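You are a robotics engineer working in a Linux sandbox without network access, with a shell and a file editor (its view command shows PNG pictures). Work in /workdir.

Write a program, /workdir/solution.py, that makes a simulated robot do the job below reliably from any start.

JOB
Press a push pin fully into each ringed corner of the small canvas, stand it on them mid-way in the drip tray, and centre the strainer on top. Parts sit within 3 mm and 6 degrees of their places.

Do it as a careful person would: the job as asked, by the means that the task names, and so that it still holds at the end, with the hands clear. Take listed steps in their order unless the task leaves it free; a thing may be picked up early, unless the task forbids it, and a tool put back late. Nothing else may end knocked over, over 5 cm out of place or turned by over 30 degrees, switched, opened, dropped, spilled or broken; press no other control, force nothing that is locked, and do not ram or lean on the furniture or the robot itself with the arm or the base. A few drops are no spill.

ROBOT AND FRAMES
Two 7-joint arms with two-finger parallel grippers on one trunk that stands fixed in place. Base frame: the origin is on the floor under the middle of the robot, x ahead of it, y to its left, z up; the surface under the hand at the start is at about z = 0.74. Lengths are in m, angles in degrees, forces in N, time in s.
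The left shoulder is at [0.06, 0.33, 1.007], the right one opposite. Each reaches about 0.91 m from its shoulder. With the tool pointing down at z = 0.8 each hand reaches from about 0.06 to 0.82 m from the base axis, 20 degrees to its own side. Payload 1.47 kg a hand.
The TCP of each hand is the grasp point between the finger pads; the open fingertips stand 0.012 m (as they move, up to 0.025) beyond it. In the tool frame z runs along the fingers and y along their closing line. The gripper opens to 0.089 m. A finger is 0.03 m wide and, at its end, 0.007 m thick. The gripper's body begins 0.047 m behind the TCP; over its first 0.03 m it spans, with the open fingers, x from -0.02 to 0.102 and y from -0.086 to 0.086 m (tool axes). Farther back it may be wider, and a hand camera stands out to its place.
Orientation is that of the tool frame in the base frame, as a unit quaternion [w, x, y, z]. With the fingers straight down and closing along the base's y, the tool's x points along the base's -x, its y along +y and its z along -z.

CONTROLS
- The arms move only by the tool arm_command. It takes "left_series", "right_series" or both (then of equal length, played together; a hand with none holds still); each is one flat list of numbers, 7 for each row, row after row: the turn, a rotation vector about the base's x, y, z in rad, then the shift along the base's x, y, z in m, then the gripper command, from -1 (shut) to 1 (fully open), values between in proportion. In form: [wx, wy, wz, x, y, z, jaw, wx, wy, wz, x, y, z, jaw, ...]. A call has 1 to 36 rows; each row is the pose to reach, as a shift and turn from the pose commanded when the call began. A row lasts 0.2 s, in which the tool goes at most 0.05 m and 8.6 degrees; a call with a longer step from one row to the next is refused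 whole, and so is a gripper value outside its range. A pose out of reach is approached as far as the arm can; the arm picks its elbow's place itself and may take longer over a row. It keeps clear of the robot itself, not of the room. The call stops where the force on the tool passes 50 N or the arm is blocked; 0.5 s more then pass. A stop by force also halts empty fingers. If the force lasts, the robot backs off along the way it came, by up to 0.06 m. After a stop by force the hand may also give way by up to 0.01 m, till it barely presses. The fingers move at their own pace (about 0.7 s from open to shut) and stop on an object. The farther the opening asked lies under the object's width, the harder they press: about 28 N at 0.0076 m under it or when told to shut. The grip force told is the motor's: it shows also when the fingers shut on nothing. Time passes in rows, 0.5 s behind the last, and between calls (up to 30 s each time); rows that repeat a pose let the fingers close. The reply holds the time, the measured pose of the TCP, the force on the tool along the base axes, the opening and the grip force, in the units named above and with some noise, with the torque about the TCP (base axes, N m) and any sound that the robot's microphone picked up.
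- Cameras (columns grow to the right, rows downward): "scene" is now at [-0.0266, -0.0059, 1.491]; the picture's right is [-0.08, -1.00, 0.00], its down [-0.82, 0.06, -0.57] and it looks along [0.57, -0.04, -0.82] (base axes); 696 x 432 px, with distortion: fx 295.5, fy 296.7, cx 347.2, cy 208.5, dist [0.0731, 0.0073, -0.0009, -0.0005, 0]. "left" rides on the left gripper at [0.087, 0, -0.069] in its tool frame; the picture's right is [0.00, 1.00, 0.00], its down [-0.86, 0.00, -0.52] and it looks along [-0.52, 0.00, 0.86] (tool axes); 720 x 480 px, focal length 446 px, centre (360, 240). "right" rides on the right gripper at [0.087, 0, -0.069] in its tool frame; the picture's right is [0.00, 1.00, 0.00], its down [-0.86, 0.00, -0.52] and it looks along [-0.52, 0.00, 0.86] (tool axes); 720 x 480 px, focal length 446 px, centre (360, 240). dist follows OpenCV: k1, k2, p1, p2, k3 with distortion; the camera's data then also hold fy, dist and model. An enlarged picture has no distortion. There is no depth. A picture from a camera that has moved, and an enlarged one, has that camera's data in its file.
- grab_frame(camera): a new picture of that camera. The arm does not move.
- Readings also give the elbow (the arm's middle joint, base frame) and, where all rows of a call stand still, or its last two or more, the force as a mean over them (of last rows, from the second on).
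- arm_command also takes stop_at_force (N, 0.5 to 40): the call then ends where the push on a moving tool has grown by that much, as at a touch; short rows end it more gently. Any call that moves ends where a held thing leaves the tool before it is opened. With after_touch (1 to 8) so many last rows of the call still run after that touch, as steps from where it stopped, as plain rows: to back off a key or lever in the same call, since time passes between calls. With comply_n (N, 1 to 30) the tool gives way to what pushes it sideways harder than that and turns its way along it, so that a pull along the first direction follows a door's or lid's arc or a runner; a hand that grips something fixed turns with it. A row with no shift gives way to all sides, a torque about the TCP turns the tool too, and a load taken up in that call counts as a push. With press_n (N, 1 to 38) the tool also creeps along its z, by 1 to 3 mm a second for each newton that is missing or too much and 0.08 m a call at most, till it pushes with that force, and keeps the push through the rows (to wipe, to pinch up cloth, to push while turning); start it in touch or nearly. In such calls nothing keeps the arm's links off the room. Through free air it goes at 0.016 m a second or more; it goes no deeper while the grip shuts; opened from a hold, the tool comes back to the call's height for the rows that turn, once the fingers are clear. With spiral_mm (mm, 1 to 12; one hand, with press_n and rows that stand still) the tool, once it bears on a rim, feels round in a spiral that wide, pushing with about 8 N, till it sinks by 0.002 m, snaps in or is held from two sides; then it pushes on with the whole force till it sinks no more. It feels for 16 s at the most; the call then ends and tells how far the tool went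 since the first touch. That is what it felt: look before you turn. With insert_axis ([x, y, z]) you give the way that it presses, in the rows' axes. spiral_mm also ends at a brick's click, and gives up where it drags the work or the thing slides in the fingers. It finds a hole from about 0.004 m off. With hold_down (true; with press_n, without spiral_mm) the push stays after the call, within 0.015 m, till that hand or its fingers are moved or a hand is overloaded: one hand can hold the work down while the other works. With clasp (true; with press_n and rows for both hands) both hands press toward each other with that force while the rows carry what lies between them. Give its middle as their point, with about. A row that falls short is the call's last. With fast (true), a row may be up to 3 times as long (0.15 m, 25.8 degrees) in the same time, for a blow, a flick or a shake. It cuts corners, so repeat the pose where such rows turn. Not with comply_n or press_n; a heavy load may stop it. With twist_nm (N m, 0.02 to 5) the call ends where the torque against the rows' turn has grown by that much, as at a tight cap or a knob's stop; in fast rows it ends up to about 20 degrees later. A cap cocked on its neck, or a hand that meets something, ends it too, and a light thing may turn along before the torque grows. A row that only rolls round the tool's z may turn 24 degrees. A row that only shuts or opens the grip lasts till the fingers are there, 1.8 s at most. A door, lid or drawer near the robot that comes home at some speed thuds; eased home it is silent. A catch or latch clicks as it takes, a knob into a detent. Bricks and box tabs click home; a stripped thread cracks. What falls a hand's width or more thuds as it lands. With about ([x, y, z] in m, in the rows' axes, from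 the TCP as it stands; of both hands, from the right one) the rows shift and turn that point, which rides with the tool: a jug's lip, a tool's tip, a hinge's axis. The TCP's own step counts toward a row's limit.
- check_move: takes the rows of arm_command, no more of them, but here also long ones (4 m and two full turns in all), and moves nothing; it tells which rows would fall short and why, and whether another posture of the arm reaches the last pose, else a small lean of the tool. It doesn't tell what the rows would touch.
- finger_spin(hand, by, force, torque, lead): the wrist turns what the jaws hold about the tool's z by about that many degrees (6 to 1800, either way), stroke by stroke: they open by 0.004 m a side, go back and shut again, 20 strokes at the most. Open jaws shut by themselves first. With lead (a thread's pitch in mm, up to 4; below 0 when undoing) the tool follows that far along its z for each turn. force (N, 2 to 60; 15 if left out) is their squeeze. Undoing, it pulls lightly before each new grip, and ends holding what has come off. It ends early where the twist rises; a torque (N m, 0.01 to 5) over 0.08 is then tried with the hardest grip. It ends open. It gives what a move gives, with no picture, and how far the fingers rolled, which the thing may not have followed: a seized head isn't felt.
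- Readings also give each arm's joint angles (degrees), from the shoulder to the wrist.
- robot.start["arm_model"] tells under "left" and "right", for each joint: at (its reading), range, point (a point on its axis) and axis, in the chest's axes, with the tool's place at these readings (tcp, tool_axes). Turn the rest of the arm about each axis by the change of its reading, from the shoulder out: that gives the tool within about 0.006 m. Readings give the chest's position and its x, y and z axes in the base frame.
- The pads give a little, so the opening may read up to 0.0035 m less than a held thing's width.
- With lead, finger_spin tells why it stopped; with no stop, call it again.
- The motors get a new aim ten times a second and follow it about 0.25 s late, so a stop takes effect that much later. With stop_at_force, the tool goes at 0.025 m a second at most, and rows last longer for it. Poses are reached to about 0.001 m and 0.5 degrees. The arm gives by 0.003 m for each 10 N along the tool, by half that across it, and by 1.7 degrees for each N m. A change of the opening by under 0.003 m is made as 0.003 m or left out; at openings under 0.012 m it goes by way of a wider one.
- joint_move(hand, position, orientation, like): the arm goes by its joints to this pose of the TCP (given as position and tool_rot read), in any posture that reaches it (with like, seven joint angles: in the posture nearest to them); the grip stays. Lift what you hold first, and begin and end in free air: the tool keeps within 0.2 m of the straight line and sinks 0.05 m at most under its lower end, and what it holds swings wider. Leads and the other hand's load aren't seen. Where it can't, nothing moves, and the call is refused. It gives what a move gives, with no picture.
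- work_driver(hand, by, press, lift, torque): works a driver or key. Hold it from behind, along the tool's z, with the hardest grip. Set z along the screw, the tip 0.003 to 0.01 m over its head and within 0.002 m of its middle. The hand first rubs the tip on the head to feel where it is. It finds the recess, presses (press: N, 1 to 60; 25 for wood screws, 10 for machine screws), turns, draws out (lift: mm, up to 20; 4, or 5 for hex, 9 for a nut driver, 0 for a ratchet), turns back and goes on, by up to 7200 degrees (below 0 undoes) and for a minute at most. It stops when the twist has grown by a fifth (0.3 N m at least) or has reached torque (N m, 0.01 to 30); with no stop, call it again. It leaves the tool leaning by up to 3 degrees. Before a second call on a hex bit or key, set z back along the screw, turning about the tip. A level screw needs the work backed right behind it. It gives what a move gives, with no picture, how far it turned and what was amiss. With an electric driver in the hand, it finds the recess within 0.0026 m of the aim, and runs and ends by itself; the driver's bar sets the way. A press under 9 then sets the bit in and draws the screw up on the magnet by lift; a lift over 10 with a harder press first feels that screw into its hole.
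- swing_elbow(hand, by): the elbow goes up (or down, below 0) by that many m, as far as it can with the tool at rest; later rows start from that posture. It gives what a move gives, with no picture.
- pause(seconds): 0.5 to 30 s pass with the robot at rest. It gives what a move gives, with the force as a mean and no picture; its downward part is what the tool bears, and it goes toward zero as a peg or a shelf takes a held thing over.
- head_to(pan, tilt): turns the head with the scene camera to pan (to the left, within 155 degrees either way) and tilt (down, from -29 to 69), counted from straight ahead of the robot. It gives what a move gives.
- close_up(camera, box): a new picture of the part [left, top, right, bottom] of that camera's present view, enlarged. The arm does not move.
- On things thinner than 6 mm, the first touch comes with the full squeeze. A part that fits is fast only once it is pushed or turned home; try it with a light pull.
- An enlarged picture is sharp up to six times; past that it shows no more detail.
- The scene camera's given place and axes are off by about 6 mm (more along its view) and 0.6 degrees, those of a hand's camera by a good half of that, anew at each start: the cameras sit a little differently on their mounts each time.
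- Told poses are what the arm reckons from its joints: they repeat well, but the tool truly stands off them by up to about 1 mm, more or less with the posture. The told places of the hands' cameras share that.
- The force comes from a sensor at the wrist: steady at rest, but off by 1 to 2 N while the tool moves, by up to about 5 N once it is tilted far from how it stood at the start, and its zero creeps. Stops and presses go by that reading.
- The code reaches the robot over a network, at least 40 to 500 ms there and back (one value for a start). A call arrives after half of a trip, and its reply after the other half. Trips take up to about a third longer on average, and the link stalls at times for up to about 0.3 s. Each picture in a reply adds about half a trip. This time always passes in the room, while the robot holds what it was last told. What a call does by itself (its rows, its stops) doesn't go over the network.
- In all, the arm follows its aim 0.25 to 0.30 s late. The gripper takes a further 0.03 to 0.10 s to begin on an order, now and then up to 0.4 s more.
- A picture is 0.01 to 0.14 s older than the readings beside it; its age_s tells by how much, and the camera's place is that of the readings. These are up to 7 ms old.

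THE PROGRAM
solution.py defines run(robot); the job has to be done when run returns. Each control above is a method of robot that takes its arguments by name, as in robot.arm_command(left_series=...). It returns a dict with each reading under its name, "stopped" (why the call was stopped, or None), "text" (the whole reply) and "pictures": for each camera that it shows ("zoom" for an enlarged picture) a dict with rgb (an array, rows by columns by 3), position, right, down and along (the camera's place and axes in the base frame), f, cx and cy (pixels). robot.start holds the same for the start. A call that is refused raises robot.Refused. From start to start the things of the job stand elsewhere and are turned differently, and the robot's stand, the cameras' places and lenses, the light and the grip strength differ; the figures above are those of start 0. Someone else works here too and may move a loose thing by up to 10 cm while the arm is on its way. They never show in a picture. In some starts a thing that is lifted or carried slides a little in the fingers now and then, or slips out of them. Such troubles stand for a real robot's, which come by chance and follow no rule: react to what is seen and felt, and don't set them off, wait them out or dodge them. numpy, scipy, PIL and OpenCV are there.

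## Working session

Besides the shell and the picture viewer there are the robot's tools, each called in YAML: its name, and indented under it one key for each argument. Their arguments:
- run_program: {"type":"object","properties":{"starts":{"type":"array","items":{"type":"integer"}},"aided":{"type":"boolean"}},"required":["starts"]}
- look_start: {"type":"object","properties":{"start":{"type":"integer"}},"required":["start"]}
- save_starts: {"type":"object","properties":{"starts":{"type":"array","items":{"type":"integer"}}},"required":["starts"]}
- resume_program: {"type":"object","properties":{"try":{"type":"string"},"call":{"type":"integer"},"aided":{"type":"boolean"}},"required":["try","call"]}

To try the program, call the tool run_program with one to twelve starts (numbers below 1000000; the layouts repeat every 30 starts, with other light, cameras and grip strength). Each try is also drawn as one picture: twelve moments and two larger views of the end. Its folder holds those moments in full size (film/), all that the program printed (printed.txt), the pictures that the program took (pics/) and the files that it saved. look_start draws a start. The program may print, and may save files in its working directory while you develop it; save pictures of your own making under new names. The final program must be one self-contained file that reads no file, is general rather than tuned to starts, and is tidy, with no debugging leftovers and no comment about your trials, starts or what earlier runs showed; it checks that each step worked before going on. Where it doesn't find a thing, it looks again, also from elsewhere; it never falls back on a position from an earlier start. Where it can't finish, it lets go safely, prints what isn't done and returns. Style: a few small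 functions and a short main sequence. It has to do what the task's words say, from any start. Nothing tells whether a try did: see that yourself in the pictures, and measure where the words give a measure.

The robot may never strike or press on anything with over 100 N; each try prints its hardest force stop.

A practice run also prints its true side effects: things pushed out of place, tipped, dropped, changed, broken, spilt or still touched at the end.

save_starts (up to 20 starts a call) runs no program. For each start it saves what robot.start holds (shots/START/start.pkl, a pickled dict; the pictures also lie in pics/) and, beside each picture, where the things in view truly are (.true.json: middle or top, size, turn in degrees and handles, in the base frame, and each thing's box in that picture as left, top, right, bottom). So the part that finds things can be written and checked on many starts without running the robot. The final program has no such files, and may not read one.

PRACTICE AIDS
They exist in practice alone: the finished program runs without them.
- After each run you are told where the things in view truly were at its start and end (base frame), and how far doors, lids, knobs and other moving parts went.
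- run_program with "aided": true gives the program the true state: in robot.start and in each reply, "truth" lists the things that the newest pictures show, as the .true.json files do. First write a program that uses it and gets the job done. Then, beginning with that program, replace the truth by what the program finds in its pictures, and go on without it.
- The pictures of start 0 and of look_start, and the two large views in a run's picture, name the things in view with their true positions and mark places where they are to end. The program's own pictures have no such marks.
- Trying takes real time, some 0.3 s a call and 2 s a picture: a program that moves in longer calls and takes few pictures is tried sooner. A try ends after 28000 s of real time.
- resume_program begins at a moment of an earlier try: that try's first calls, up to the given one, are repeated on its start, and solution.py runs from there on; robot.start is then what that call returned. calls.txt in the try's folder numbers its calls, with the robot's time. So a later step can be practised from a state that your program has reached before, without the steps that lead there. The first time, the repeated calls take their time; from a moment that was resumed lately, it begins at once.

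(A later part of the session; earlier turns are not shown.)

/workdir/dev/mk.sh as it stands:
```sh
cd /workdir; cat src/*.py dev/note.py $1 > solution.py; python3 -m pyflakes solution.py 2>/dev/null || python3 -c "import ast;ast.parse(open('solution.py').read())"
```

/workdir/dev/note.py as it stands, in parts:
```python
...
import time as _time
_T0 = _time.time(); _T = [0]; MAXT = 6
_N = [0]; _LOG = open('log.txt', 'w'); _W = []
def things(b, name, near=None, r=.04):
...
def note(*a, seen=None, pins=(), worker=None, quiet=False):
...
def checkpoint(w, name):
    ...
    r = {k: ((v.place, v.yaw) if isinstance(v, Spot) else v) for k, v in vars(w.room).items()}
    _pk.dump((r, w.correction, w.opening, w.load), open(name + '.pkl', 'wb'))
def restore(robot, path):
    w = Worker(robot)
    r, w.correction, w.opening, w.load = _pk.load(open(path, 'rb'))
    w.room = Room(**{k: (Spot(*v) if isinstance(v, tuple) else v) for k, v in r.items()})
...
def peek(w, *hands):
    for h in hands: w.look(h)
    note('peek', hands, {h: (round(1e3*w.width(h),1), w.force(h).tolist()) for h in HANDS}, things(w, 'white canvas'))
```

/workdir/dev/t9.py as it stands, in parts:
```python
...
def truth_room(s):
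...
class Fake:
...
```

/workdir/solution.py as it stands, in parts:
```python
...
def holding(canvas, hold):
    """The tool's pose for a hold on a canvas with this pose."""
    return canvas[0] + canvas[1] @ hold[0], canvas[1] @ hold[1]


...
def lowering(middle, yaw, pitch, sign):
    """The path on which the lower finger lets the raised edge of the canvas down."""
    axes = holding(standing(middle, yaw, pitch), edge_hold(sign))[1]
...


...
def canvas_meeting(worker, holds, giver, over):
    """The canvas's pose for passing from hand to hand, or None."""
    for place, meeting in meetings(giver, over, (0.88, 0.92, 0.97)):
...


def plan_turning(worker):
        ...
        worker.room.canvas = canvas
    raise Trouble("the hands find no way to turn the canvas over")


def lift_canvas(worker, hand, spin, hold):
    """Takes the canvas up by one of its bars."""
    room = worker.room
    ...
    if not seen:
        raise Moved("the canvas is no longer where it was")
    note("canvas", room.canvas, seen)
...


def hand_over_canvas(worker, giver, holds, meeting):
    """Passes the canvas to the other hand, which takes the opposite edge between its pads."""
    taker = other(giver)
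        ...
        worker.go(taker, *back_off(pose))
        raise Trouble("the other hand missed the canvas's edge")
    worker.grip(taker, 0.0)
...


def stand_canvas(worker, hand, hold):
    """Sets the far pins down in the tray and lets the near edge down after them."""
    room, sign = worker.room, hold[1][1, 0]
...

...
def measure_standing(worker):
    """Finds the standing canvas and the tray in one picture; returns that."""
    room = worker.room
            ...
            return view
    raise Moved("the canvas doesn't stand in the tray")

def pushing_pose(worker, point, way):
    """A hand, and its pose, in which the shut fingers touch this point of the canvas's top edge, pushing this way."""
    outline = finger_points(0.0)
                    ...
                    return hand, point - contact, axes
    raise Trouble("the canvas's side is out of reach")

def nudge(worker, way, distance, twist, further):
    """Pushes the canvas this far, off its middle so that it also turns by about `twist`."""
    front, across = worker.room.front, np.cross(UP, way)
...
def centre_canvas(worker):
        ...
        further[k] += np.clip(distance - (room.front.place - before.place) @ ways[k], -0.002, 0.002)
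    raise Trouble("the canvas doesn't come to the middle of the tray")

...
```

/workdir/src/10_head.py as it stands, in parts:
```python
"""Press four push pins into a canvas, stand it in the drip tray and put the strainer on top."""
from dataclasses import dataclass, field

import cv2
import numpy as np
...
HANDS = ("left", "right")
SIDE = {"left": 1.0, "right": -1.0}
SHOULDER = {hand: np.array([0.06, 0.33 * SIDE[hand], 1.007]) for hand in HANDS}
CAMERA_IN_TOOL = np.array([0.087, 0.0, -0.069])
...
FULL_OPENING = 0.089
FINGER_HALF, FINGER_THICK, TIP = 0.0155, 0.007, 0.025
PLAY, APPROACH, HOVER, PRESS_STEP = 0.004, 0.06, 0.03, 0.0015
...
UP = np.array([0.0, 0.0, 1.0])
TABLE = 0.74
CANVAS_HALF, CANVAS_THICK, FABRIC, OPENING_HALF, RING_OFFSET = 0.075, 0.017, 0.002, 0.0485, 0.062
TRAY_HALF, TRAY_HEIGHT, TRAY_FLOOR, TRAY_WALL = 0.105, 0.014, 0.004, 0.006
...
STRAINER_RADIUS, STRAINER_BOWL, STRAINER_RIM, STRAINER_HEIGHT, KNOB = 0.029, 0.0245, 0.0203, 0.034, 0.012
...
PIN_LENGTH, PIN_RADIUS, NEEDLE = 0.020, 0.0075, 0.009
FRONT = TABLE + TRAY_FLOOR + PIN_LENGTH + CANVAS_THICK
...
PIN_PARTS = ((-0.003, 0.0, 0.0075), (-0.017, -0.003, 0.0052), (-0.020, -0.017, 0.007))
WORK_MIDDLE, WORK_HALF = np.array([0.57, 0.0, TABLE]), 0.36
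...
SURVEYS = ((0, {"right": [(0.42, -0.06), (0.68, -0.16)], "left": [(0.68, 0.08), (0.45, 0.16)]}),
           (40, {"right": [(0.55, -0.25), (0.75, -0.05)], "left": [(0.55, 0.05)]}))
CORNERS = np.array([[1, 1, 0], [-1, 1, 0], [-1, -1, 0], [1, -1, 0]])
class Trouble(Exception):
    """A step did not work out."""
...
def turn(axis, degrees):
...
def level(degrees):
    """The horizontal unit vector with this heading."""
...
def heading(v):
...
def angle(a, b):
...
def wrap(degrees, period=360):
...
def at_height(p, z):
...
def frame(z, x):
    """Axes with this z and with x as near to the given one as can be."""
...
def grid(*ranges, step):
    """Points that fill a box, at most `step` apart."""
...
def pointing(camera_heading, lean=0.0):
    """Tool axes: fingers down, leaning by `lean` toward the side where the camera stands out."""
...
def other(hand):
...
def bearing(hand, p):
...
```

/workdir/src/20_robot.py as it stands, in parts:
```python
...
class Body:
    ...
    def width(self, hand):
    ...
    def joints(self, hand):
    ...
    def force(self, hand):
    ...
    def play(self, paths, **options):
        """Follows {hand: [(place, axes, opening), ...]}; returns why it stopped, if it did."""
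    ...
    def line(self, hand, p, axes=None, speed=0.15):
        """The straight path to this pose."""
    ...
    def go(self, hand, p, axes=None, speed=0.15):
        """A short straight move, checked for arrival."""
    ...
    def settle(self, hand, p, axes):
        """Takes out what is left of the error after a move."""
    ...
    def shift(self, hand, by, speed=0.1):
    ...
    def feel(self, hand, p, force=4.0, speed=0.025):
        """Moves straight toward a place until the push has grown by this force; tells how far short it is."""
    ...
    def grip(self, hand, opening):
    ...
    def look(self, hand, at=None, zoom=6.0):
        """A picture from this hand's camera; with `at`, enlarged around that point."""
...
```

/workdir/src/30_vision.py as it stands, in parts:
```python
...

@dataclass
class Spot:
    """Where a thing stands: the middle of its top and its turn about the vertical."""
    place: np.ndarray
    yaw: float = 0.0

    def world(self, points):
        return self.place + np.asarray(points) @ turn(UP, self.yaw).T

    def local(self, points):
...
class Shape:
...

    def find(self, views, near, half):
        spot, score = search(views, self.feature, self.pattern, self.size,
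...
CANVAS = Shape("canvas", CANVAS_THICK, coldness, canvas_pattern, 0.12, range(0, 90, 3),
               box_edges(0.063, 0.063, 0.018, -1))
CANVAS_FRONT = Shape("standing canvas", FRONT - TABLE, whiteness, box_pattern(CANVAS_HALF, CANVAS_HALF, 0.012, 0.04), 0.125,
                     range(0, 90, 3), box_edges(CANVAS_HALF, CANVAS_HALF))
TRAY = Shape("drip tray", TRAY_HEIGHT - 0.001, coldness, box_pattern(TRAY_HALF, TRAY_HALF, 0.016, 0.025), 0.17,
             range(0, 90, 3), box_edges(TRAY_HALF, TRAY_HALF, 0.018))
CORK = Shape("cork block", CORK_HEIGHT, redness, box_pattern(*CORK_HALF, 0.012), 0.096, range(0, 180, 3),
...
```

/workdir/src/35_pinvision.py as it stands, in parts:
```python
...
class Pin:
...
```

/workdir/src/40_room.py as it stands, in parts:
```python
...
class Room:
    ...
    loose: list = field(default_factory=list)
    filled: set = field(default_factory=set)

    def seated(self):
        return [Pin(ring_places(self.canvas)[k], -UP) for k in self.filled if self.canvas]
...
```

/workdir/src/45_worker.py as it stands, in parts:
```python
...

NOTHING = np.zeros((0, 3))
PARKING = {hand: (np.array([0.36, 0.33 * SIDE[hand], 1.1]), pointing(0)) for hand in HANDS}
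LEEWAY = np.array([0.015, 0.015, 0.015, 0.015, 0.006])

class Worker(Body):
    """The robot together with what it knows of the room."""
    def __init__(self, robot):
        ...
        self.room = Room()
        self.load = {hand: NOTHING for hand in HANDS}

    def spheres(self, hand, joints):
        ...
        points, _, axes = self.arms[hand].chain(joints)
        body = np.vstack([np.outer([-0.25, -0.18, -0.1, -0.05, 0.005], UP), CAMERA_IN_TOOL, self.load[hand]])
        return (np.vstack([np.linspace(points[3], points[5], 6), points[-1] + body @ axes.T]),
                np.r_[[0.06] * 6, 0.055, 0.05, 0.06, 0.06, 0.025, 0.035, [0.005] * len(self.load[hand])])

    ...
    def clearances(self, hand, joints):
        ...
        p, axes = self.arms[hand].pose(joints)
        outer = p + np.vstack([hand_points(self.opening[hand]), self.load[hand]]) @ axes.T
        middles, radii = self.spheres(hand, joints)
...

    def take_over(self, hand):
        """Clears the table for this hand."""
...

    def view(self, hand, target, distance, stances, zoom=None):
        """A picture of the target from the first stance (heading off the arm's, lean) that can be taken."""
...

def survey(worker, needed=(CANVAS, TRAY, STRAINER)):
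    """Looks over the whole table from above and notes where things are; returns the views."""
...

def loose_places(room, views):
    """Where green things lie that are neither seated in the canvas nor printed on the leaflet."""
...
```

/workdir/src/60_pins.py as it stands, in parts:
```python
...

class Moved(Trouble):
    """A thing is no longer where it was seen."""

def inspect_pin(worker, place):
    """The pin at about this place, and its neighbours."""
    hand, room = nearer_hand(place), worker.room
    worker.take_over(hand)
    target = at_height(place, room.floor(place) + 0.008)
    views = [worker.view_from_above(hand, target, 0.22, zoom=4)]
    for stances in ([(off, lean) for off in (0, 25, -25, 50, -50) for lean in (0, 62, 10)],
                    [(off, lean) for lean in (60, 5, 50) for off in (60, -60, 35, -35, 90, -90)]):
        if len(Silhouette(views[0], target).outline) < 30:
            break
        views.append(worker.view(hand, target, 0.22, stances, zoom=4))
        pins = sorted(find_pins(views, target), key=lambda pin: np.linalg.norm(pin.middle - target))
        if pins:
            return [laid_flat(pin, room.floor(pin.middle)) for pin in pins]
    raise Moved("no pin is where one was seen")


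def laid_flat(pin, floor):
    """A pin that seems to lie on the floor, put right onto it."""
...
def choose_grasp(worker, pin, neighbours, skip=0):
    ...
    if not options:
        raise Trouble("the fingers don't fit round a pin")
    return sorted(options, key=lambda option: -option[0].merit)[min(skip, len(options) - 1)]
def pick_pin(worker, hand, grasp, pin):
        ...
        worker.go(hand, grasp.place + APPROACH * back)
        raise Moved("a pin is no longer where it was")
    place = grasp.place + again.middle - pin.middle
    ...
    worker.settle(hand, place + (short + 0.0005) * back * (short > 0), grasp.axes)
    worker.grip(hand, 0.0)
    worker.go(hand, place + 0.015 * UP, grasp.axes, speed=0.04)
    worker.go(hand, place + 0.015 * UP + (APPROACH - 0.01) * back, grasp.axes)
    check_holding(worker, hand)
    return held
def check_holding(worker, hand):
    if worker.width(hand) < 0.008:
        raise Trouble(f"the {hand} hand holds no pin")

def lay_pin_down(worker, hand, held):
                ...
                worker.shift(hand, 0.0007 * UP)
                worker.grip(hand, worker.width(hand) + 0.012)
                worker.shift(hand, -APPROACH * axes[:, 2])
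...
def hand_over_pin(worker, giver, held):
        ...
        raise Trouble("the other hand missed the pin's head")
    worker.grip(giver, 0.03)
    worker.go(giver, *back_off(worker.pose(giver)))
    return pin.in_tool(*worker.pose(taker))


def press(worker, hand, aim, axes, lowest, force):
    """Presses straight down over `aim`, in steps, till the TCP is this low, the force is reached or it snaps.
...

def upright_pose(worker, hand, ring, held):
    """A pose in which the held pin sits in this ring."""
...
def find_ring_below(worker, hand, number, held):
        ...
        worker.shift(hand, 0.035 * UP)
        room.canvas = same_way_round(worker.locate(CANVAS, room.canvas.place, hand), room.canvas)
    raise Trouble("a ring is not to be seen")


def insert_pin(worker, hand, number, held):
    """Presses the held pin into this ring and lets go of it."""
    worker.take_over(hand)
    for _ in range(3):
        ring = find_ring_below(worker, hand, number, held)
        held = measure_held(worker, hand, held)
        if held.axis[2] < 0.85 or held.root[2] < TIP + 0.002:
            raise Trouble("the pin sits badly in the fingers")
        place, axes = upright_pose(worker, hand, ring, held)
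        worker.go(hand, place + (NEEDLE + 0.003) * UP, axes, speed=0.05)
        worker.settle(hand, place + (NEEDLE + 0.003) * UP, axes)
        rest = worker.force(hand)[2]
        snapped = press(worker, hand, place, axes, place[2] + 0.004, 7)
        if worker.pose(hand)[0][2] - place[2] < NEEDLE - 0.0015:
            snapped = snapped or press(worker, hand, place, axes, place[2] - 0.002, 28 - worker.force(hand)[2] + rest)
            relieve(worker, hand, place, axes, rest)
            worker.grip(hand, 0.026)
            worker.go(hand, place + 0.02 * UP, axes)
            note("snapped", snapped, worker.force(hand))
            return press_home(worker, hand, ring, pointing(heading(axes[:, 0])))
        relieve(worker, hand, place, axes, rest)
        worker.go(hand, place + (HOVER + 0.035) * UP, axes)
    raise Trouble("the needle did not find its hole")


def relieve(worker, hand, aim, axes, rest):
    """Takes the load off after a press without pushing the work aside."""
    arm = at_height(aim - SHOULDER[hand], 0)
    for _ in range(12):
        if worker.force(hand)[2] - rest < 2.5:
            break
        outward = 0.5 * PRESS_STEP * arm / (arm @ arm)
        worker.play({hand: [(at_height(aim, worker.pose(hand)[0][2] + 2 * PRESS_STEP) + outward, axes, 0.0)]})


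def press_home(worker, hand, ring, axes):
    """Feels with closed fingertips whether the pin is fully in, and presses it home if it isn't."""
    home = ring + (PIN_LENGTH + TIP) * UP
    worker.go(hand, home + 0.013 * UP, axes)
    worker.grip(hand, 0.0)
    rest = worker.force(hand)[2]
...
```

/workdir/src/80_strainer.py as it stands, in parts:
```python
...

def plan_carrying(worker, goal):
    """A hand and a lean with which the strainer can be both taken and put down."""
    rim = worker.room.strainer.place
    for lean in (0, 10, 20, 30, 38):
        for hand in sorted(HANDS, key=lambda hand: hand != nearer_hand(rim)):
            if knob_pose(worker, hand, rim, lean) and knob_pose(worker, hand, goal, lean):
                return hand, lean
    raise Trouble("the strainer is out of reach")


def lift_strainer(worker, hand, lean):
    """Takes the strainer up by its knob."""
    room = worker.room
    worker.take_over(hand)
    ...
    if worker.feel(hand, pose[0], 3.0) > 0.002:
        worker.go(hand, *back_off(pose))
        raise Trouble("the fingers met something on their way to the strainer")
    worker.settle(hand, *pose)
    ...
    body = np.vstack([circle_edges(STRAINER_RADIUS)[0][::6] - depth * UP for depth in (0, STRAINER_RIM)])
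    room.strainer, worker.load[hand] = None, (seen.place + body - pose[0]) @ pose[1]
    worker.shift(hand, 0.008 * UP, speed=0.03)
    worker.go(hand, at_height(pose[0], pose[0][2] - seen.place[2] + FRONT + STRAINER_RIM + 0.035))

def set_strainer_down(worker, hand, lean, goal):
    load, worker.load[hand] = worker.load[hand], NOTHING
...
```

View /workdir/dev/m.png

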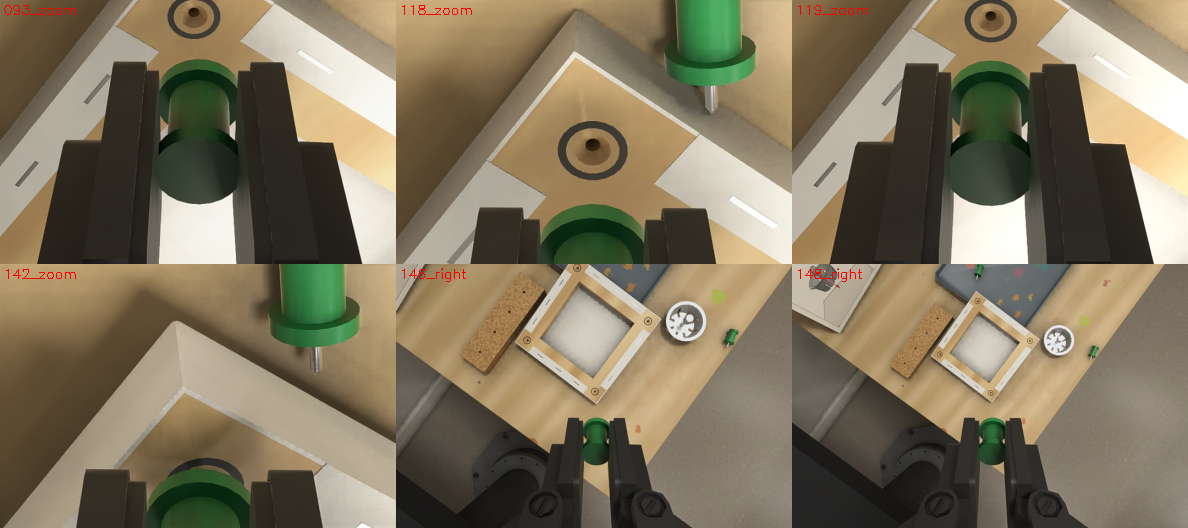

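```bash
cd /workdir; python3 - <<'EOF'
def sub(f,a,b,c=1):
    s=open(f).read(); assert a in s,(f,a); open(f,'w').write(s.replace(a,b,c))
def cut(f,a,b,new):
    s=open(f).read(); i=s.index(a); j=s.index(b,i) if b else len(s); open(f,'w').write(s[:i]+new+s[j:])

sub('src/10_head.py','from dataclasses import dataclass, field\n','from dataclasses import dataclass, field\nfrom functools import partial\n')

# ---- worker
f='src/45_worker.py'
sub(f,'NOTHING = np.zeros((0, 3))\n','')
sub(f,'''class Worker(Body):''','''@dataclass
class Load:
    """What a hand carries: how to put it down if a step fails, and points on it in the tool frame."""
    put_down: object = None
    points: np.ndarray = field(default_factory=lambda: np.zeros((0, 3)))


class Worker(Body):''')
sub(f,'self.load = {hand: NOTHING for hand in HANDS}','self.load = {hand: Load() for hand in HANDS}')
sub(f,'''        body = np.vstack([np.outer([-0.25, -0.18, -0.1, -0.05, 0.005], UP), CAMERA_IN_TOOL, self.load[hand]])
''','''        load = self.load[hand].points
        body = np.vstack([np.outer([-0.25, -0.18, -0.1, -0.05, 0.005], UP), CAMERA_IN_TOOL, load])
''')
sub(f,'[0.005] * len(self.load[hand])])','[0.005] * len(load)])')
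sub(f,'hand_points(self.opening[hand]), self.load[hand]])','hand_points(self.opening[hand]), self.load[hand].points])')
sub(f,'''    def view(self, hand''','''    def let_go(self, hand, opening):
        self.grip(hand, opening)
        self.load[hand] = Load()

    def view(self, hand''')
cut(f,'def survey(','def loose_places','''def survey(worker):
    """Looks over the whole table from above and notes where things are; returns the views."""
    room, views = worker.room, []
    for first, targets in SURVEYS:
        for hand in HANDS[::-1]:
            worker.take_over(hand)
            views += [worker.view_from_above(hand, np.array([x, y, TABLE]), 0.48, first=first) for x, y in targets[hand]]
        canvas, tray, cork, leaflet = (shape.find(views) for shape in (CANVAS, TRAY, CORK, LEAFLET))
        front = CANVAS_FRONT.find(views) if len(room.filled) == 4 and not canvas else None
        strainer = front and STRAINER_ON_TOP.find(views, front.place, CANVAS_HALF) or STRAINER.find(views)
        if (canvas or front) and tray and strainer:
            break
    room.tray, room.strainer = tray or room.tray, strainer or room.strainer
    room.cork, room.leaflet = cork or room.cork, leaflet or room.leaflet
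    for name, spot in (("canvas", canvas or front), ("drip tray", room.tray), ("strainer", room.strainer)):
        if not spot:
            raise Trouble(f"the {name} is not to be seen")
    room.canvas, room.front = canvas and same_way_round(canvas, room.canvas), front
    note("survey", room.canvas, room.front, tray, strainer, cork, leaflet, len(views))
    return views


''')
s=open(f).read()
s+='''

def put_back(worker, hand, pose, opening):
    """Sets a load down where it was taken from."""
    worker.travel(hand, pose[0] + 0.07 * UP, pose[1])
    lower_and_let_go(worker, hand, opening)


def lower_and_let_go(worker, hand, opening):
    worker.feel(hand, at_height(worker.pose(hand)[0], TABLE + TIP), 3.0)
    worker.let_go(hand, opening)
    worker.go(hand, *back_off(worker.pose(hand)), speed=0.08)


def free_hands(worker):
    """After a mishap: draws the empty hands back, and puts down what the others still hold."""
    for hand in HANDS:
        if not worker.load[hand].put_down or worker.width(hand) < 0.008:
            worker.let_go(hand, worker.opening[hand] or min(worker.width(hand) + 0.012, FULL_OPENING))
            if worker.pose(hand)[0][2] < FRONT + 0.05 or worker.clearances(hand, worker.joints(hand)).min() < 0:
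                worker.play({hand: worker.line(hand, *back_off(worker.pose(hand)), speed=0.06)})
    for hand in HANDS:
        if worker.load[hand].put_down:
            try:
                worker.play({hand: worker.line(hand, worker.pose(hand)[0] + 0.03 * UP, speed=0.06)})
                worker.load[hand].put_down()
            except Trouble:
                lower_and_let_go(worker, hand, min(worker.width(hand) + 0.02, FULL_OPENING))
'''
open(f,'w').write(s)
sub('src/30_vision.py','def find(self, views, near, half):','def find(self, views, near=WORK_MIDDLE, half=WORK_HALF):')
sub('src/40_room.py','''    filled: set = field(default_factory=set)
''','''    awkward: list = field(default_factory=list)
    filled: set = field(default_factory=set)
''')

# ---- pins
f='src/60_pins.py'
cut(f,'class Moved(Trouble)','def laid_flat','''def inspect_pin(worker, place):
    """The pins at about this place, the nearest first."""
    hand, room = nearer_hand(place), worker.room
    worker.take_over(hand)
    target = at_height(place, room.floor(place) + 0.008)
    views = [worker.view_from_above(hand, target, 0.22, zoom=4)]
    for stances in ([(off, lean) for off in (0, 25, -25, 50, -50, 75, -75, 100, -100) for lean in (0, 62, 10)],
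                    [(off, lean) for lean in (60, 5, 50) for off in (60, -60, 35, -35, 90, -90)]):
        if len(Silhouette(views[0], target).outline) < 30:
            break
        views.append(worker.view(hand, target, 0.22, stances, zoom=4))
        pins = sorted(find_pins(views, target), key=lambda pin: np.linalg.norm(pin.middle - target))
        if pins:
            return [laid_flat(pin, room.floor(pin.middle)) for pin in pins]
    return []


''')
sub(f,'raise Moved("a pin is no longer where it was")','raise Trouble("a pin is no longer where it was")')
sub(f,'''    worker.grip(hand, 0.0)
    worker.go(hand, place + 0.015 * UP, grasp.axes, speed=0.04)''','''    worker.grip(hand, 0.0)
    check_holding(worker, hand)
    worker.load[hand] = Load(partial(lay_pin_down, worker, hand, held))
    worker.go(hand, place + 0.015 * UP, grasp.axes, speed=0.04)''')
sub(f,'''    if worker.width(hand) < 0.008:
        raise Trouble(f"the {hand} hand holds no pin")''','''    if worker.width(hand) < 0.008:
        raise Trouble(f"the {hand} hand holds no pin")''')
sub(f,'worker.grip(hand, worker.width(hand) + 0.012)','worker.let_go(hand, worker.width(hand) + 0.012)')
sub(f,'''    worker.grip(giver, 0.03)
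    worker.go(giver, *back_off(worker.pose(giver)))
    return pin.in_tool(*worker.pose(taker))''','''    held = pin.in_tool(*worker.pose(taker))
    worker.load[taker] = Load(partial(lay_pin_down, worker, taker, held))
    worker.let_go(giver, 0.03)
    worker.go(giver, *back_off(worker.pose(giver)))
    return held''')
cut(f,'def press(worker','def upright_pose','''def press(worker, hand, aim, axes, force):
    """Presses straight down to `aim` till it snaps or the force is reached, and eases off; tells whether it gave.

    The arm gives outward under the load, so it goes in steps, each of which also steers back.
    """
    arm = at_height(aim - SHOULDER[hand], 0)
    inward = -0.25 * PRESS_STEP * arm / (arm @ arm)
    rest, touch, firm = worker.force(hand)[2], None, False
    for _ in range(60):
        height, push = worker.pose(hand)[0][2], worker.force(hand)[2] - rest
        touch = touch or (height if push > 1.5 else None)
        firm = push > 9.5 and height > max(touch - 0.0007, aim[2] + NEEDLE - 0.003)
        _TR.append((round(1e3 * (height - aim[2]), 1), round(push, 1)))
        if firm or height < aim[2] - 0.002 or push > force or "heard: snap" in worker.told["text"]:
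            break
        worker.play({hand: [(at_height(aim, height - PRESS_STEP) + inward * (push > 1.5), axes, 0.0)] * 2})
    note("press", "snap" in worker.told["text"], " ".join(f"{a}/{b}" for a, b in _TR)); _TR.clear()
    for _ in range(12):
        if worker.force(hand)[2] - rest < 2.5:
            break
        worker.play({hand: [(at_height(aim, worker.pose(hand)[0][2] + 2 * PRESS_STEP) - 2 * inward, axes, 0.0)]})
    return touch is not None and not firm


''')
sub(f,'worker.locate(CANVAS, room.canvas.place, hand), room.canvas)\n    raise Trouble("a ring is not','worker.locate(CANVAS, room.canvas.place, other(hand)), room.canvas)\n        worker.take_over(hand)\n    raise Trouble("a ring is not')
cut(f,'def insert_pin(',None,'''def insert_pin(worker, hand, number, held):
    """Presses the held pin into this ring and lets go of it."""
    worker.take_over(hand)
    for aside in (0, 0.002, -0.002):
        ring = find_ring_below(worker, hand, number, held)
        held = measure_held(worker, hand, held)
        if held.axis[2] < 0.85 or held.root[2] < TIP + 0.002:
            raise Trouble("the pin sits badly in the fingers")
        place, axes = upright_pose(worker, hand, ring, held)
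        place = place + aside * at_height(axes[:, 0], 0)
        worker.go(hand, place + (NEEDLE + 0.003) * UP, axes, speed=0.05)
        worker.settle(hand, place + (NEEDLE + 0.003) * UP, axes)
        if press(worker, hand, place, axes, 28):
            worker.let_go(hand, 0.026)
            worker.go(hand, place + 0.02 * UP, axes)
            return press_home(worker, hand, ring, pointing(heading(axes[:, 0])))
        worker.go(hand, place + (HOVER + 0.035) * UP, axes)
    raise Trouble("the needle did not find its hole")


def press_home(worker, hand, ring, axes):
    """Feels with shut fingertips whether the pin is fully in, and presses it home if it isn't."""
    def standing_out():
        height = worker.feel(hand, home - 0.0045 * UP, 3.0, speed=0.012) - 0.0045
        note("top", 1e3 * height, 1e3 * (worker.pose(hand)[0] - home))
        worker.go(hand, home + 0.013 * UP, axes)
        return height

    home = ring + (PIN_LENGTH + TIP) * UP
    worker.go(hand, home + 0.013 * UP, axes)
    worker.grip(hand, 0.0)
    height = standing_out()
    if height > 0.001:
        press(worker, hand, home, axes, 34)
        worker.go(hand, home + 0.013 * UP, axes)
        height = standing_out()
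    worker.go(hand, home + 0.04 * UP, axes)
    if not -0.0035 < height < 0.0017:
        raise Trouble("a pin did not go fully in")


def fit_pin(worker, pin, neighbours, skip):
    """Takes a pin to an empty ring, or, if it is hard to take, to a better place."""
    room = worker.room
    grasp, hand = choose_grasp(worker, pin, neighbours, skip)
    note("grasp", hand, grasp.part, round(grasp.merit, 1), pin, len(neighbours), worker=worker)
    held = pick_pin(worker, hand, grasp, pin)
    if grasp.part == "body":
        room.loose.insert(0, lay_pin_down(worker, hand, held))
        return
    if grasp.part == "collar":
        hand, held = other(hand), hand_over_pin(worker, hand, held)
    number = min(set(range(4)) - room.filled)
    insert_pin(worker, hand, number, held)
    room.filled.add(number)


def press_in_pins(worker):
    """Fills the empty rings, with the pins that lie most freely and were tried least often first."""
    def tries(place):
        return sum(np.linalg.norm(place - before) < 0.02 for before in room.tried)

    def freedom(place):
        return room.gap(place, [Pin.around(near, UP) for near in places if near is not place])

    room = worker.room
    places = loose_places(room, survey(worker))
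    room.loose = sorted(places, key=lambda place: (tries(place), -freedom(place)))
    note("loose", np.round(room.loose, 3).tolist())
    for _ in range(16):
        if room.loose and len(room.filled) < 4:
            place = room.loose.pop(0)
            room.tried.append(place)
            pins = inspect_pin(worker, place)
            if pins:
                fit_pin(worker, pins[0], pins[1:], tries(place) - 1)
    if len(room.filled) < 4:
        raise Trouble(f"only {len(room.filled)} of the four pins are in")
''')
sub('src/40_room.py','awkward: list','tried: list')
sub('dev/note.py','_N = [0];','_TR = []; _N = [0];')
EOF
cat > src/70_canvas.py <<'EOF'


# ---------------------------------------------------------------- turning the canvas over
# The canvas's own frame lies in the middle of its back, with z along the pins and x from the bar
# that the first hand lifts it by toward the edge that the second hand takes.

BAR, BAR_DEPTH, EDGE_DEPTH, CREEP = CANVAS_HALF - OPENING_HALF, 0.011, 0.019, 0.006
CANVAS_POINTS = np.vstack([grid((-CANVAS_HALF, CANVAS_HALF), (-CANVAS_HALF, CANVAS_HALF), (-CANVAS_THICK, 0), step=0.038),
                           RING_OFFSET * CORNERS + PIN_LENGTH * UP])
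HEEL = np.array([-RING_OFFSET - PIN_PARTS[2][2], 0, PIN_LENGTH])


def bar_hold(sign):
    return np.array([BAR / 2 - CANVAS_HALF, 0, TIP - BAR_DEPTH]), frame(-UP, [0, sign, 0])


def edge_hold(sign):
    return np.array([CANVAS_HALF + TIP - EDGE_DEPTH, 0, -CANVAS_THICK / 2]), frame([-1, 0, 0], [0, sign, 0])


def holding(canvas, hold):
    """The tool's pose for a hold on a canvas with this pose."""
    return canvas[0] + canvas[1] @ hold[0], canvas[1] @ hold[1]


def canvas_load(hold, put_down):
    return Load(put_down, (CANVAS_POINTS - hold[0]) @ hold[1])


def standing(front, yaw, pitch):
    """The pose of a canvas that stood with its front's middle here and is tipped up on the side toward `yaw`."""
    flat = frame(-UP, level(yaw))
    axes = turn(flat[:, 1], pitch) @ flat
    return front - CANVAS_THICK * UP + (flat - axes) @ HEEL, axes


def lowering(front, yaw, pitch, sign):
    """The path on which the lower finger lets the raised edge of the canvas down."""
    axes = holding(standing(front, yaw, pitch), edge_hold(sign))[1]
    below = np.sign(edge_hold(sign)[1][2, 1])
    path = []
    for done in np.linspace(0, 1, 20)[1:]:
        lowered = done * (pitch + 0.7)
        depth = EDGE_DEPTH - 0.005 * done
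        opening = (CANVAS_THICK + 0.006 + depth * np.sin(np.radians(lowered))) / np.cos(np.radians(lowered))
        origin, tilted = standing(front, yaw, pitch - lowered)
        pad = [0, below * opening / 2, tip_at(opening) - depth]
        path.append((origin + CANVAS_HALF * tilted[:, 0] - axes @ pad, axes, opening))
    return path


def can_lower(worker, hand, front, yaw, pitch, sign):
    path = lowering(front, yaw, pitch, sign)
    place, axes, opening = path[-1]
    points = place + hand_points(opening) @ axes.T
    return (worker.room.gap(points).min() > 0.004 and (points[:, 2] - worker.room.floor(points)).min() > 0.002
            and all(worker.reaches(hand, *back_off((place, axes), back)) for back in (0, 0.075))
            and worker.is_free(hand, path[0][0] + 0.05 * UP, axes))


def lowering_ways(worker, spot, creep, hands=HANDS[::-1], signs=(1, -1)):
    """Yields (hand, front, yaw, pitch, sign) for the ways to stand the canvas on this spot, the flattest first.

    On its way down the canvas creeps away from the hand, so it starts that much nearer.
    """
    for pitch in range(37, 58, 2):
        for hand in hands:
            for yaw in spot.yaw + np.arange(4) * 90:
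                ways = [(hand, spot.place + creep * level(yaw), yaw, pitch, sign) for sign in signs]
                yield from (way for way in ways if can_lower(worker, *way))


def ways_into_tray(worker, *choices):
    tray = worker.room.tray
    return lowering_ways(worker, Spot(at_height(tray.place, FRONT), tray.yaw), CREEP, *choices)


def canvas_meeting(worker, holds, giver, over):
    """The canvas's pose for passing from hand to hand, or None."""
    for place, meeting in meetings(giver, over, (0.88, 0.92, 0.97)):
        canvas = place, meeting @ frame([-1, 0, -1], [1, 0, -1])
        if worker.room.gap(place + CANVAS_POINTS @ canvas[1].T).min() > 0.02 and all(
                worker.is_free(hand, *back_off(holding(canvas, hold), back))
                for hand, hold in holds.items() for back in (0, APPROACH)):
            return canvas
    return None


def plan_turning(worker):
    """The giver, the bar it lifts by (as a turn of the canvas's frame), the taker's sign, both holds and the meeting."""
    canvas = worker.room.canvas
    with worker.room.without("canvas"):
        for taker, *_, sign in ways_into_tray(worker):
            giver = other(taker)
            lifts = [(spin, side) for spin in range(0, 360, 90) for side in (1, -1)
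                     if worker.can_work(giver, *holding((canvas.place, turn(UP, canvas.yaw + spin)), bar_hold(side)))]
            for spin, side in sorted(lifts, key=lambda lift: abs(wrap(canvas.yaw + lift[0] + 90 * SIDE[giver]))):
                meeting = canvas_meeting(worker, {giver: bar_hold(side), taker: edge_hold(sign)}, giver, canvas.place)
                if meeting:
                    return giver, spin, side, sign, meeting
    raise Trouble("the hands find no way to turn the canvas over")


def lift_canvas(worker, hand, spin, hold):
    """Takes the canvas up by one of its bars."""
    room = worker.room
    worker.grip(hand, 0.042)
    pose = holding((room.canvas.place, turn(UP, room.canvas.yaw + spin)), hold)
    worker.travel(hand, *back_off(pose, 0.12))
    seen = CANVAS.find([worker.look(hand)], room.canvas.place, 0.01)
    if not seen:
        raise Trouble("the canvas is no longer where it was")
    note("canvas", room.canvas, seen)
    room.canvas = same_way_round(seen, room.canvas)
    pose = holding((room.canvas.place, turn(UP, room.canvas.yaw + spin)), hold)
    worker.go(hand, *back_off(pose, 0.04))
    if worker.feel(hand, pose[0]):
        worker.shift(hand, 0.003 * UP)
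    worker.grip(hand, 0.0)
    check_grip(worker, hand, BAR, "canvas")
    room.canvas, worker.load[hand] = None, canvas_load(hold, partial(put_back, worker, hand, pose, 0.042))
    worker.shift(hand, 0.01 * UP, speed=0.03)
    worker.shift(hand, 0.07 * UP)


def hand_over_canvas(worker, giver, hold, sign, meeting):
    """Passes the canvas to the other hand, which takes the opposite edge between its pads."""
    taker = other(giver)
    worker.travel(giver, *holding(meeting, hold))
    worker.grip(taker, 0.05)
    pose = holding(meeting, edge_hold(sign))
    worker.travel(taker, *back_off(pose))
    check_grip(worker, giver, BAR, "canvas")
    peek(worker, taker, giver)
    worker.go(taker, *back_off(pose, 0.03))
    if worker.feel(taker, pose[0], 3.0) > 0.003:
        raise Trouble("the other hand missed the canvas's edge")
    take_edge(worker, taker, sign)
    worker.let_go(giver, 0.045)
    worker.go(giver, *back_off(worker.pose(giver), 0.08))


def take_edge(worker, hand, sign):
    worker.grip(hand, 0.0)
    check_grip(worker, hand, CANVAS_THICK, "canvas")
    worker.load[hand] = canvas_load(edge_hold(sign), partial(stand_canvas, worker, hand, sign))


def turn_canvas_over(worker):
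    """Leaves the canvas, front up, in one hand; returns that hand and the sign of its hold."""
    giver, spin, side, sign, meeting = plan_turning(worker)
    note("plan", giver, spin, meeting[0], meeting[1].round(2).tolist())
    lift_canvas(worker, giver, spin, bar_hold(side))
    hand_over_canvas(worker, giver, bar_hold(side), sign, meeting)
    return other(giver), sign


def scoop_canvas(worker):
    """The same for a canvas that stands on its pins: it is tipped up by an edge and taken."""
    room = worker.room
    front = room.front = worker.locate(CANVAS_FRONT, room.front.place, nearer_hand(room.front.place))
    feet = room.floor(ring_places(front)).min()
    spot = Spot(at_height(front.place, feet + PIN_LENGTH + CANVAS_THICK), front.yaw)
    worker.park_both()
    with room.without("front"):
        way = next((way for way in lowering_ways(worker, spot, 0) if any(ways_into_tray(worker, way[:1], way[-1:]))), None)
    if not way:
        raise Trouble("the fingers can't get under the canvas")
    hand, sign, path = way[0], way[-1], lowering(*way[1:])[::-1]
    note("scoop", way)
    worker.grip(hand, path[0][2])
    worker.travel(hand, *back_off(path[0], 0.075))
    worker.go(hand, *back_off(path[0], 0.04))
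    if worker.feel(hand, path[0][0], 3.0) > 0.003 or worker.play({hand: path}):
        raise Trouble("the fingers missed the canvas's edge")
    worker.go(hand, *holding(standing(*way[1:4]), edge_hold(sign)), speed=0.03)
    take_edge(worker, hand, sign)
    room.front = None
    worker.shift(hand, 0.05 * UP, speed=0.06)
    return hand, sign


def stand_canvas(worker, hand, sign):
    """Sets the far pins down in the tray and lets the near edge down after them."""
    room = worker.room
    worker.take_over(hand)
    way = next(ways_into_tray(worker, [hand], [sign]), None)
    if not way:
        raise Trouble("the hand finds no way to stand the canvas in the tray")
    note("lower", way)
    place, axes = holding(standing(*way[1:4]), edge_hold(sign))
    worker.travel(hand, place + 0.05 * UP, axes)
    check_grip(worker, hand, CANVAS_THICK, "canvas")
    peek(worker, hand)
    worker.go(hand, place + 0.025 * UP, axes, speed=0.06)
    worker.feel(hand, place - 0.004 * UP, 2.5, speed=0.012)
    note("touch", 1e3 * (worker.pose(hand)[0] - place), worker.force(hand), things(worker, "white canvas"))
    worker.play({hand: lowering(*way[1:])})
    worker.load[hand] = Load()
    worker.go(hand, *back_off(worker.pose(hand), 0.075), speed=0.05)
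    room.front = Spot(at_height(room.tray.place, FRONT), room.tray.yaw)
    worker.park(hand)
EOF
cat > src/75_centre.py <<'EOF'


# ---------------------------------------------------------------- centring the canvas

GYRATION = 2 * RING_OFFSET ** 2


def is_in_tray(room):
    return np.abs(room.tray.local(ring_places(room.front))).max(0)[:2].max() < TRAY_HALF - TRAY_WALL


def measure_standing(worker):
    """Finds the standing canvas and the tray in one picture; returns that."""
    room = worker.room
    hand = nearer_hand(room.front.place)
    worker.take_over(hand)
    for first in (0, 30, -30):
        view = worker.view_from_above(hand, room.front.place, 0.3, first=first)
        front, tray = CANVAS_FRONT.find([view], room.front.place, 0.03), TRAY.find([view], room.tray.place, 0.02)
        if front and tray:
            room.front, room.tray = same_way_round(front, tray), tray
            note("standing", front, tray, things(worker, "white canvas"), things(worker, "tray"))
            if is_in_tray(room):
                return view
    raise Trouble("the canvas doesn't stand in the tray")


def pushing_pose(worker, point, way):
    """A hand, and its pose, in which the shut fingers touch this point of the canvas's top edge, pushing this way."""
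    outline = np.vstack([pad_outline() + [0, side * FINGER_THICK, 0] for side in (-1, 1)])
    outline = (outline[:, None] - np.outer(np.linspace(0, 0.008, 9), UP)).reshape(-1, 3)
    for lean in (0, 15, 30):
        for hand in sorted(HANDS, key=lambda hand: hand != nearer_hand(point)):
            for off in sorted(wrap(heading(way) - bearing(hand, point) + np.arange(4) * 90), key=abs):
                axes = pointing(bearing(hand, point) + off, lean)
                tips = outline @ axes.T
                tips = tips[tips[:, 2] < tips[:, 2].min() + 0.0085]
                foremost = tips[tips @ way > (tips @ way).max() - 0.001].mean(0)
                contact = at_height(foremost + way * ((tips - foremost) @ way).max(), tips[:, 2].max())
                if worker.can_work(hand, point - contact - 0.03 * way, axes) and worker.reaches(hand, point - contact, axes):
                    return hand, point - contact, axes
    raise Trouble("the canvas's side is out of reach")


def nudge(worker, way, distance, twist, further):
    """Pushes the canvas this far, off its middle so that it also turns by about `twist`."""
    front, across = worker.room.front, np.cross(UP, way)
    aside = np.clip(-np.radians(twist) * GYRATION / distance, -0.055, 0.055)
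    skew = np.radians(wrap(front.yaw - heading(way), 90))
    point = front.place - (CANVAS_HALF / np.cos(skew) + aside * np.tan(skew)) * way + aside * across
    hand, place, axes = pushing_pose(worker, point, way)
    start = place - 0.01 * way
    worker.take_over(hand)
    worker.travel(hand, *back_off((start, axes)))
    worker.grip(hand, 0.0)
    worker.go(hand, start + 0.015 * UP, axes)
    if worker.feel(hand, start) == 0:
        worker.feel(hand, place + (distance * (1 + aside ** 2 / GYRATION) + further) * way, 6.0, speed=0.012)
        worker.shift(hand, -0.006 * way, speed=0.03)
    worker.go(hand, *back_off((start, axes)))
    worker.grip(hand, FULL_OPENING)


def centre_canvas(worker, tolerance):
    """Nudges the standing canvas till it is square in the middle of the tray; returns the view that shows it."""
    room, further = worker.room, np.zeros(4)
    view = measure_standing(worker)
    for _ in range(12):
        before, ways = room.front, level(room.tray.yaw + np.arange(4) * 90)
        distances, twist = ways @ (room.tray.place - before.place), room.tray.yaw - before.yaw
        if np.linalg.norm(distances[:2]) < tolerance and abs(twist) < 3:
            return view
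        k, twist = distances.argmax(), twist * (abs(twist) > 1.5)
        distance = max(distances[k], min(abs(np.radians(twist)) * GYRATION / 0.11, 0.008))
        note("nudge", k, 1e3 * distances[:2], twist, 1e3 * further)
        nudge(worker, ways[k], distance, twist, further[k])
        view = measure_standing(worker)
        further[k] += np.clip(distance - (room.front.place - before.place) @ ways[k], -0.002, 0.002)
    raise Trouble("the canvas doesn't come to the middle of the tray")


def stand_canvas_in_tray(worker):
    """Brings the canvas onto its pins in the middle of the tray, however it lies."""
    room = worker.room
    survey(worker)
    worker.park_both()
    if room.canvas:
        stand_canvas(worker, *turn_canvas_over(worker))
    elif not is_in_tray(room) or abs(wrap(room.front.yaw - room.tray.yaw, 90)) > 20:
        stand_canvas(worker, *scoop_canvas(worker))
    centre_canvas(worker, 0.0013)
EOF
python3 - <<'EOF'
def sub(f,a,b,c=1):
    s=open(f).read(); assert a in s,(f,a); open(f,'w').write(s.replace(a,b,c))
def cut(f,a,b,new):
    s=open(f).read(); i=s.index(a); j=s.index(b,i) if b else len(s); open(f,'w').write(s[:i]+new+s[j:])
import os; os.chdir('/workdir')
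sub('src/10_head.py','from dataclasses import','from contextlib import contextmanager\nfrom dataclasses import')
sub('src/40_room.py','''    def seated(self):''','''    @contextmanager
    def without(self, name):
        """Leaves a thing out while a move is planned that takes it away."""
        spot = getattr(self, name)
        setattr(self, name, None)
        try:
            yield
        finally:
            setattr(self, name, spot)

    def seated(self):''')
sub('src/45_worker.py','''    def take_over(self, hand):''','''    def park_both(self):
        for hand in sorted(HANDS, key=lambda hand: -self.pose(hand)[0][2]):
            self.park(hand)

    def take_over(self, hand):''')
f='src/80_strainer.py'
sub(f,'raise Moved(','raise Trouble(')
sub(f,'''        worker.go(hand, *back_off(pose))
        raise Trouble("the fingers met something on their way to the strainer")''','''        raise Trouble("the fingers met something on their way to the strainer")''')
sub(f,'''    room.strainer, worker.load[hand] = None, (seen.place + body - pose[0]) @ pose[1]
''','''    room.strainer = None
    worker.load[hand] = Load(partial(put_back, worker, hand, pose, 2 * KNOB), (seen.place + body - pose[0]) @ pose[1])
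''')
cut(f,'def plan_carrying','def lift_strainer','''def plan_carrying(worker, goal):
    """A hand and a lean with which the strainer can be both taken and put down, and the pose for the latter."""
    rim = worker.room.strainer.place
    for lean in (0, 10, 20, 30, 38):
        for hand in sorted(HANDS, key=lambda hand: hand != nearer_hand(rim)):
            with worker.room.without("strainer"):
                pose = knob_pose(worker, hand, goal, lean)
            if pose and knob_pose(worker, hand, rim, lean):
                return hand, lean, pose
    raise Trouble("the strainer is out of reach")


''')
cut(f,'def set_strainer_down',None,'''def set_strainer_down(worker, hand, place, axes):
    worker.travel(hand, place + 0.035 * UP, axes)
    check_grip(worker, hand, KNOB, "strainer")
    peek(worker, hand)
    worker.go(hand, place + 0.012 * UP, axes, speed=0.05)
    worker.settle(hand, place + 0.012 * UP, axes)
    worker.feel(hand, place - 0.002 * UP, 2.5, speed=0.01)
    note("strainer touch", 1e3 * (worker.pose(hand)[0] - place), worker.force(hand))
    worker.let_go(hand, 2 * KNOB)
    worker.go(hand, *back_off((place, axes), 0.07), speed=0.08)


def put_strainer_on_top(worker):
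    """Puts the strainer on the canvas, and again until it is seen to stand in the middle."""
    room, drift = worker.room, np.zeros(3)
    for placed in range(5):
        on_top = STRAINER_ON_TOP.find([centre_canvas(worker, 0.002)], room.front.place, CANVAS_HALF)
        goal = at_height((room.front.place + room.tray.place) / 2, FRONT + STRAINER_RIM)
        note("strainer on top", on_top, things(worker, "strainer"))
        if on_top and all(np.linalg.norm((on_top.place - spot.place)[:2]) < 0.0018 for spot in (room.front, room.tray)):
            return
        if placed and not on_top:
            raise Trouble("the strainer doesn't stand on the canvas")
        if placed and np.linalg.norm(on_top.place - goal) < 0.004:
            drift = np.clip(drift + 0.6 * (on_top.place - goal), -0.002, 0.002)
        room.strainer = on_top or room.strainer
        worker.park_both()
        hand, lean, pose = plan_carrying(worker, goal - drift)
        lift_strainer(worker, hand, lean)
        set_strainer_down(worker, hand, *pose)
        room.strainer = Spot(goal)
    raise Trouble("the strainer doesn't come to the middle of the canvas")
''')
EOF
cat > src/90_main.py <<'EOF'


# ---------------------------------------------------------------- the job

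def get_ready(worker):
    """Finds the things and matches the cameras with the hands."""
    survey(worker)
    for hand in HANDS:
        calibrate(worker, hand)


def stack_up(worker):
    stand_canvas_in_tray(worker)
    checkpoint(worker, 'centred')
    put_strainer_on_top(worker)


def persist(worker, step, tries):
    """Does a step, beginning again with free hands after each mishap; tells whether it got done."""
    for _ in range(tries):
        try:
            free_hands(worker)
            step(worker)
            return True
        except (Trouble, worker.robot.Refused) as trouble:
            print(f"Mishap: {trouble}.")
    return False


def run(robot):
    worker = Worker(robot)
    if not (persist(worker, get_ready, 3) and checkpoint(worker, 'ready') and persist(worker, press_in_pins, 14)):
        print(f"Not done: {4 - len(worker.room.filled)} of the pins, the canvas and the strainer.")
    elif not (checkpoint(worker, 'pins') and persist(worker, stack_up, 10)):
        print("Not done: the canvas with the strainer on top doesn't stand in the middle of the tray.")
    persist(worker, Worker.park_both, 2)
    note("END")
EOF
python3 - <<'EOF'
s=open('/workdir/dev/note.py').read()
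s=s.replace("w.opening, w.load), open(name + '.pkl', 'wb'))","w.opening, None), open(name + '.pkl', 'wb')); return True").replace("w.opening, w.load = _pk","w.opening, _ = _pk").replace("MAXT = 6","MAXT = 10")
open('/workdir/dev/note.py','w').write(s)
EOF
sh dev/mk.sh; grep -n "Moved\|NOTHING" src/*.py
```

```text
(no output)
```

```bash
cd /workdir; python3 - <<'EOF'
def sub(f,a,b,c=1):
    s=open(f).read(); assert a in s,(f,a); open(f,'w').write(s.replace(a,b,c))
sub('src/90_main.py','''            free_hands(worker)
            step(worker)''','''            step(worker)''')
sub('src/90_main.py','''            print(f"Mishap: {trouble}.")
''','''            print(f"Mishap: {trouble}.")
        with suppress(Trouble, worker.robot.Refused):
            free_hands(worker)
''')
sub('src/10_head.py','import contextmanager','import contextmanager, suppress')
sub('src/45_worker.py','def survey(worker):','def survey(worker, thorough=False):')
sub('src/45_worker.py','if (canvas or front) and tray and strainer:','if (canvas or front) and tray and strainer and not thorough:')
sub('src/60_pins.py','survey(worker))','survey(worker, thorough=bool(room.tried)))')
EOF
cat > dev/t15.py <<'EOF'
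exec(open('/workdir/dev/t9.py').read().split("if __name__")[0])
def by_joints(self,hand,q):
    self.told[hand+'_joint angles']=q; p,ax=self.arms[hand].pose(q); x,y,z,w=Rotation.from_matrix(ax).as_quat()
    self.told[hand+'_position']=p; self.told[hand+'_tool_rot']=[w,x,y,z]; self.n+=1
Worker.by_joints=by_joints; Worker.look=lambda *a,**k: None; Worker.grip=lambda *a: None
def pins_of(s):
    th={}
    for c in ['scene','left','right']:
        for t in json.load(open(f'/workdir/shots/{s}/pics/000_{c}.true.json'))['things']:
            if 'pin' in t['name']: th[tuple(t['centre'])]=t
    return list(th.values())
if __name__=='__main__':
  for s in range(30):
    w=Worker(Fake(start(s))); w.n=0; msg=[]
    try:
        for first,targets in SURVEYS:
            for hand in HANDS[::-1]:
                w.take_over(hand)
                for x,y in targets[hand]: w.view_from_above(hand,np.array([x,y,TABLE]),.48,first=first)
            w.room=truth_room(s)
        n1=w.n
        for hand in HANDS:
            w.take_over(hand); c=w.room.canvas
            w.view_from_above(hand,c.place,.36)
            for off,lean in ((0,5),(90,35),(-90,35)):
                w.view(hand,c.place,.28,[(off*k,lean+more) for k in (1,.7,.4) for more in (0,-15,15)])
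        for t in pins_of(s):
          try:
            p=np.array(t['centre']); hand=nearer_hand(p); w.take_over(hand)
            w.view_from_above(hand,p,.22,zoom=4); a=w.pose(hand)[0]+w.pose(hand)[1]@CAMERA_IN_TOOL-p
            for stances in ([(off, lean) for off in (0, 25, -25, 50, -50,75,-75,100,-100) for lean in (0, 62, 10)],[(off, lean) for lean in (60, 5, 50) for off in (60, -60, 35, -35, 90, -90)]):
                w.view(hand,p,.22,stances,zoom=4); msg.append(f'{angle(a,w.pose(hand)[0]+w.pose(hand)[1]@CAMERA_IN_TOOL-p):.0f}')
            msg.append('|')
          except Trouble as e: msg.append(str((p,e)))
        w.park_both()
    except Trouble as e: msg.append(str(e))
    print(s,n1,w.n,*msg)
EOF
time python3 dev/t15.py; sh dev/mk.sh
```

```text
0 11 34 21 29 | 31 29 | 31 29 | 31 29 |
1 11 37 31 29 | 31 29 | 31 29 | 31 29 |
2 11 35 31 29 | 31 29 | 31 29 | 21 29 |
3 11 35 31 29 | 31 29 | 31 29 | 31 29 |
4 11 34 21 29 | 31 29 | 31 29 | 31 29 |
5 12 36 31 29 | 31 29 | 31 29 | 31 29 |
6 11 35 31 29 | 31 29 | 31 29 | 31 29 |
7 11 36 31 29 | 31 29 | 31 29 | 31 29 |
8 11 35 31 29 | 31 29 | 31 29 | 31 29 |
9 11 35 31 29 | 31 29 | 31 29 | 21 29 |
10 11 35 31 29 | 31 29 | 31 29 | 31 29 |
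11 11 35 31 29 | 31 29 | 31 29 | 31 29 |
12 11 34 31 29 | 31 29 | 31 29 | 31 29 |
13 11 34 31 29 | 31 29 | 31 29 | 31 29 |
14 11 34 31 29 | 31 29 | 31 29 | 31 29 |
15 12 36 31 29 | 31 29 | 21 29 | 31 29 |
16 11 35 31 29 | 31 29 | 31 29 | 31 29 |
17 11 36 31 29 | 21 29 | 31 29 | 31 29 |
18 11 35 31 29 | 31 29 | 31 29 | 31 29 |
19 11 36 31 29 | 31 29 | 31 29 | 31 29 |
20 11 36 31 29 | 31 29 | 31 29 | 31 29 |
21 11 36 31 29 | 31 29 | 31 29 | 31 29 |
22 11 34 31 29 | 31 29 | 31 29 | 31 29 |
23 11 37 31 29 | 31 29 | 31 29 | 31 29 |
24 11 35 31 29 | 31 29 | 31 29 | 31 29 |
25 11 36 31 29 | 31 29 | 31 29 | 31 29 |
26 11 34 31 29 | 31 29 | 31 29 | 31 29 |
27 12 36 31 29 | 31 29 | 31 29 | 31 29 |
28 11 34 31 29 | 31 29 | 31 29 | 31 29 |
29 12 36 21 29 | 31 29 | 21 29 | 31 29 |
real	0m20.547s
user	0m20.447s
sys	0m0.136s
```

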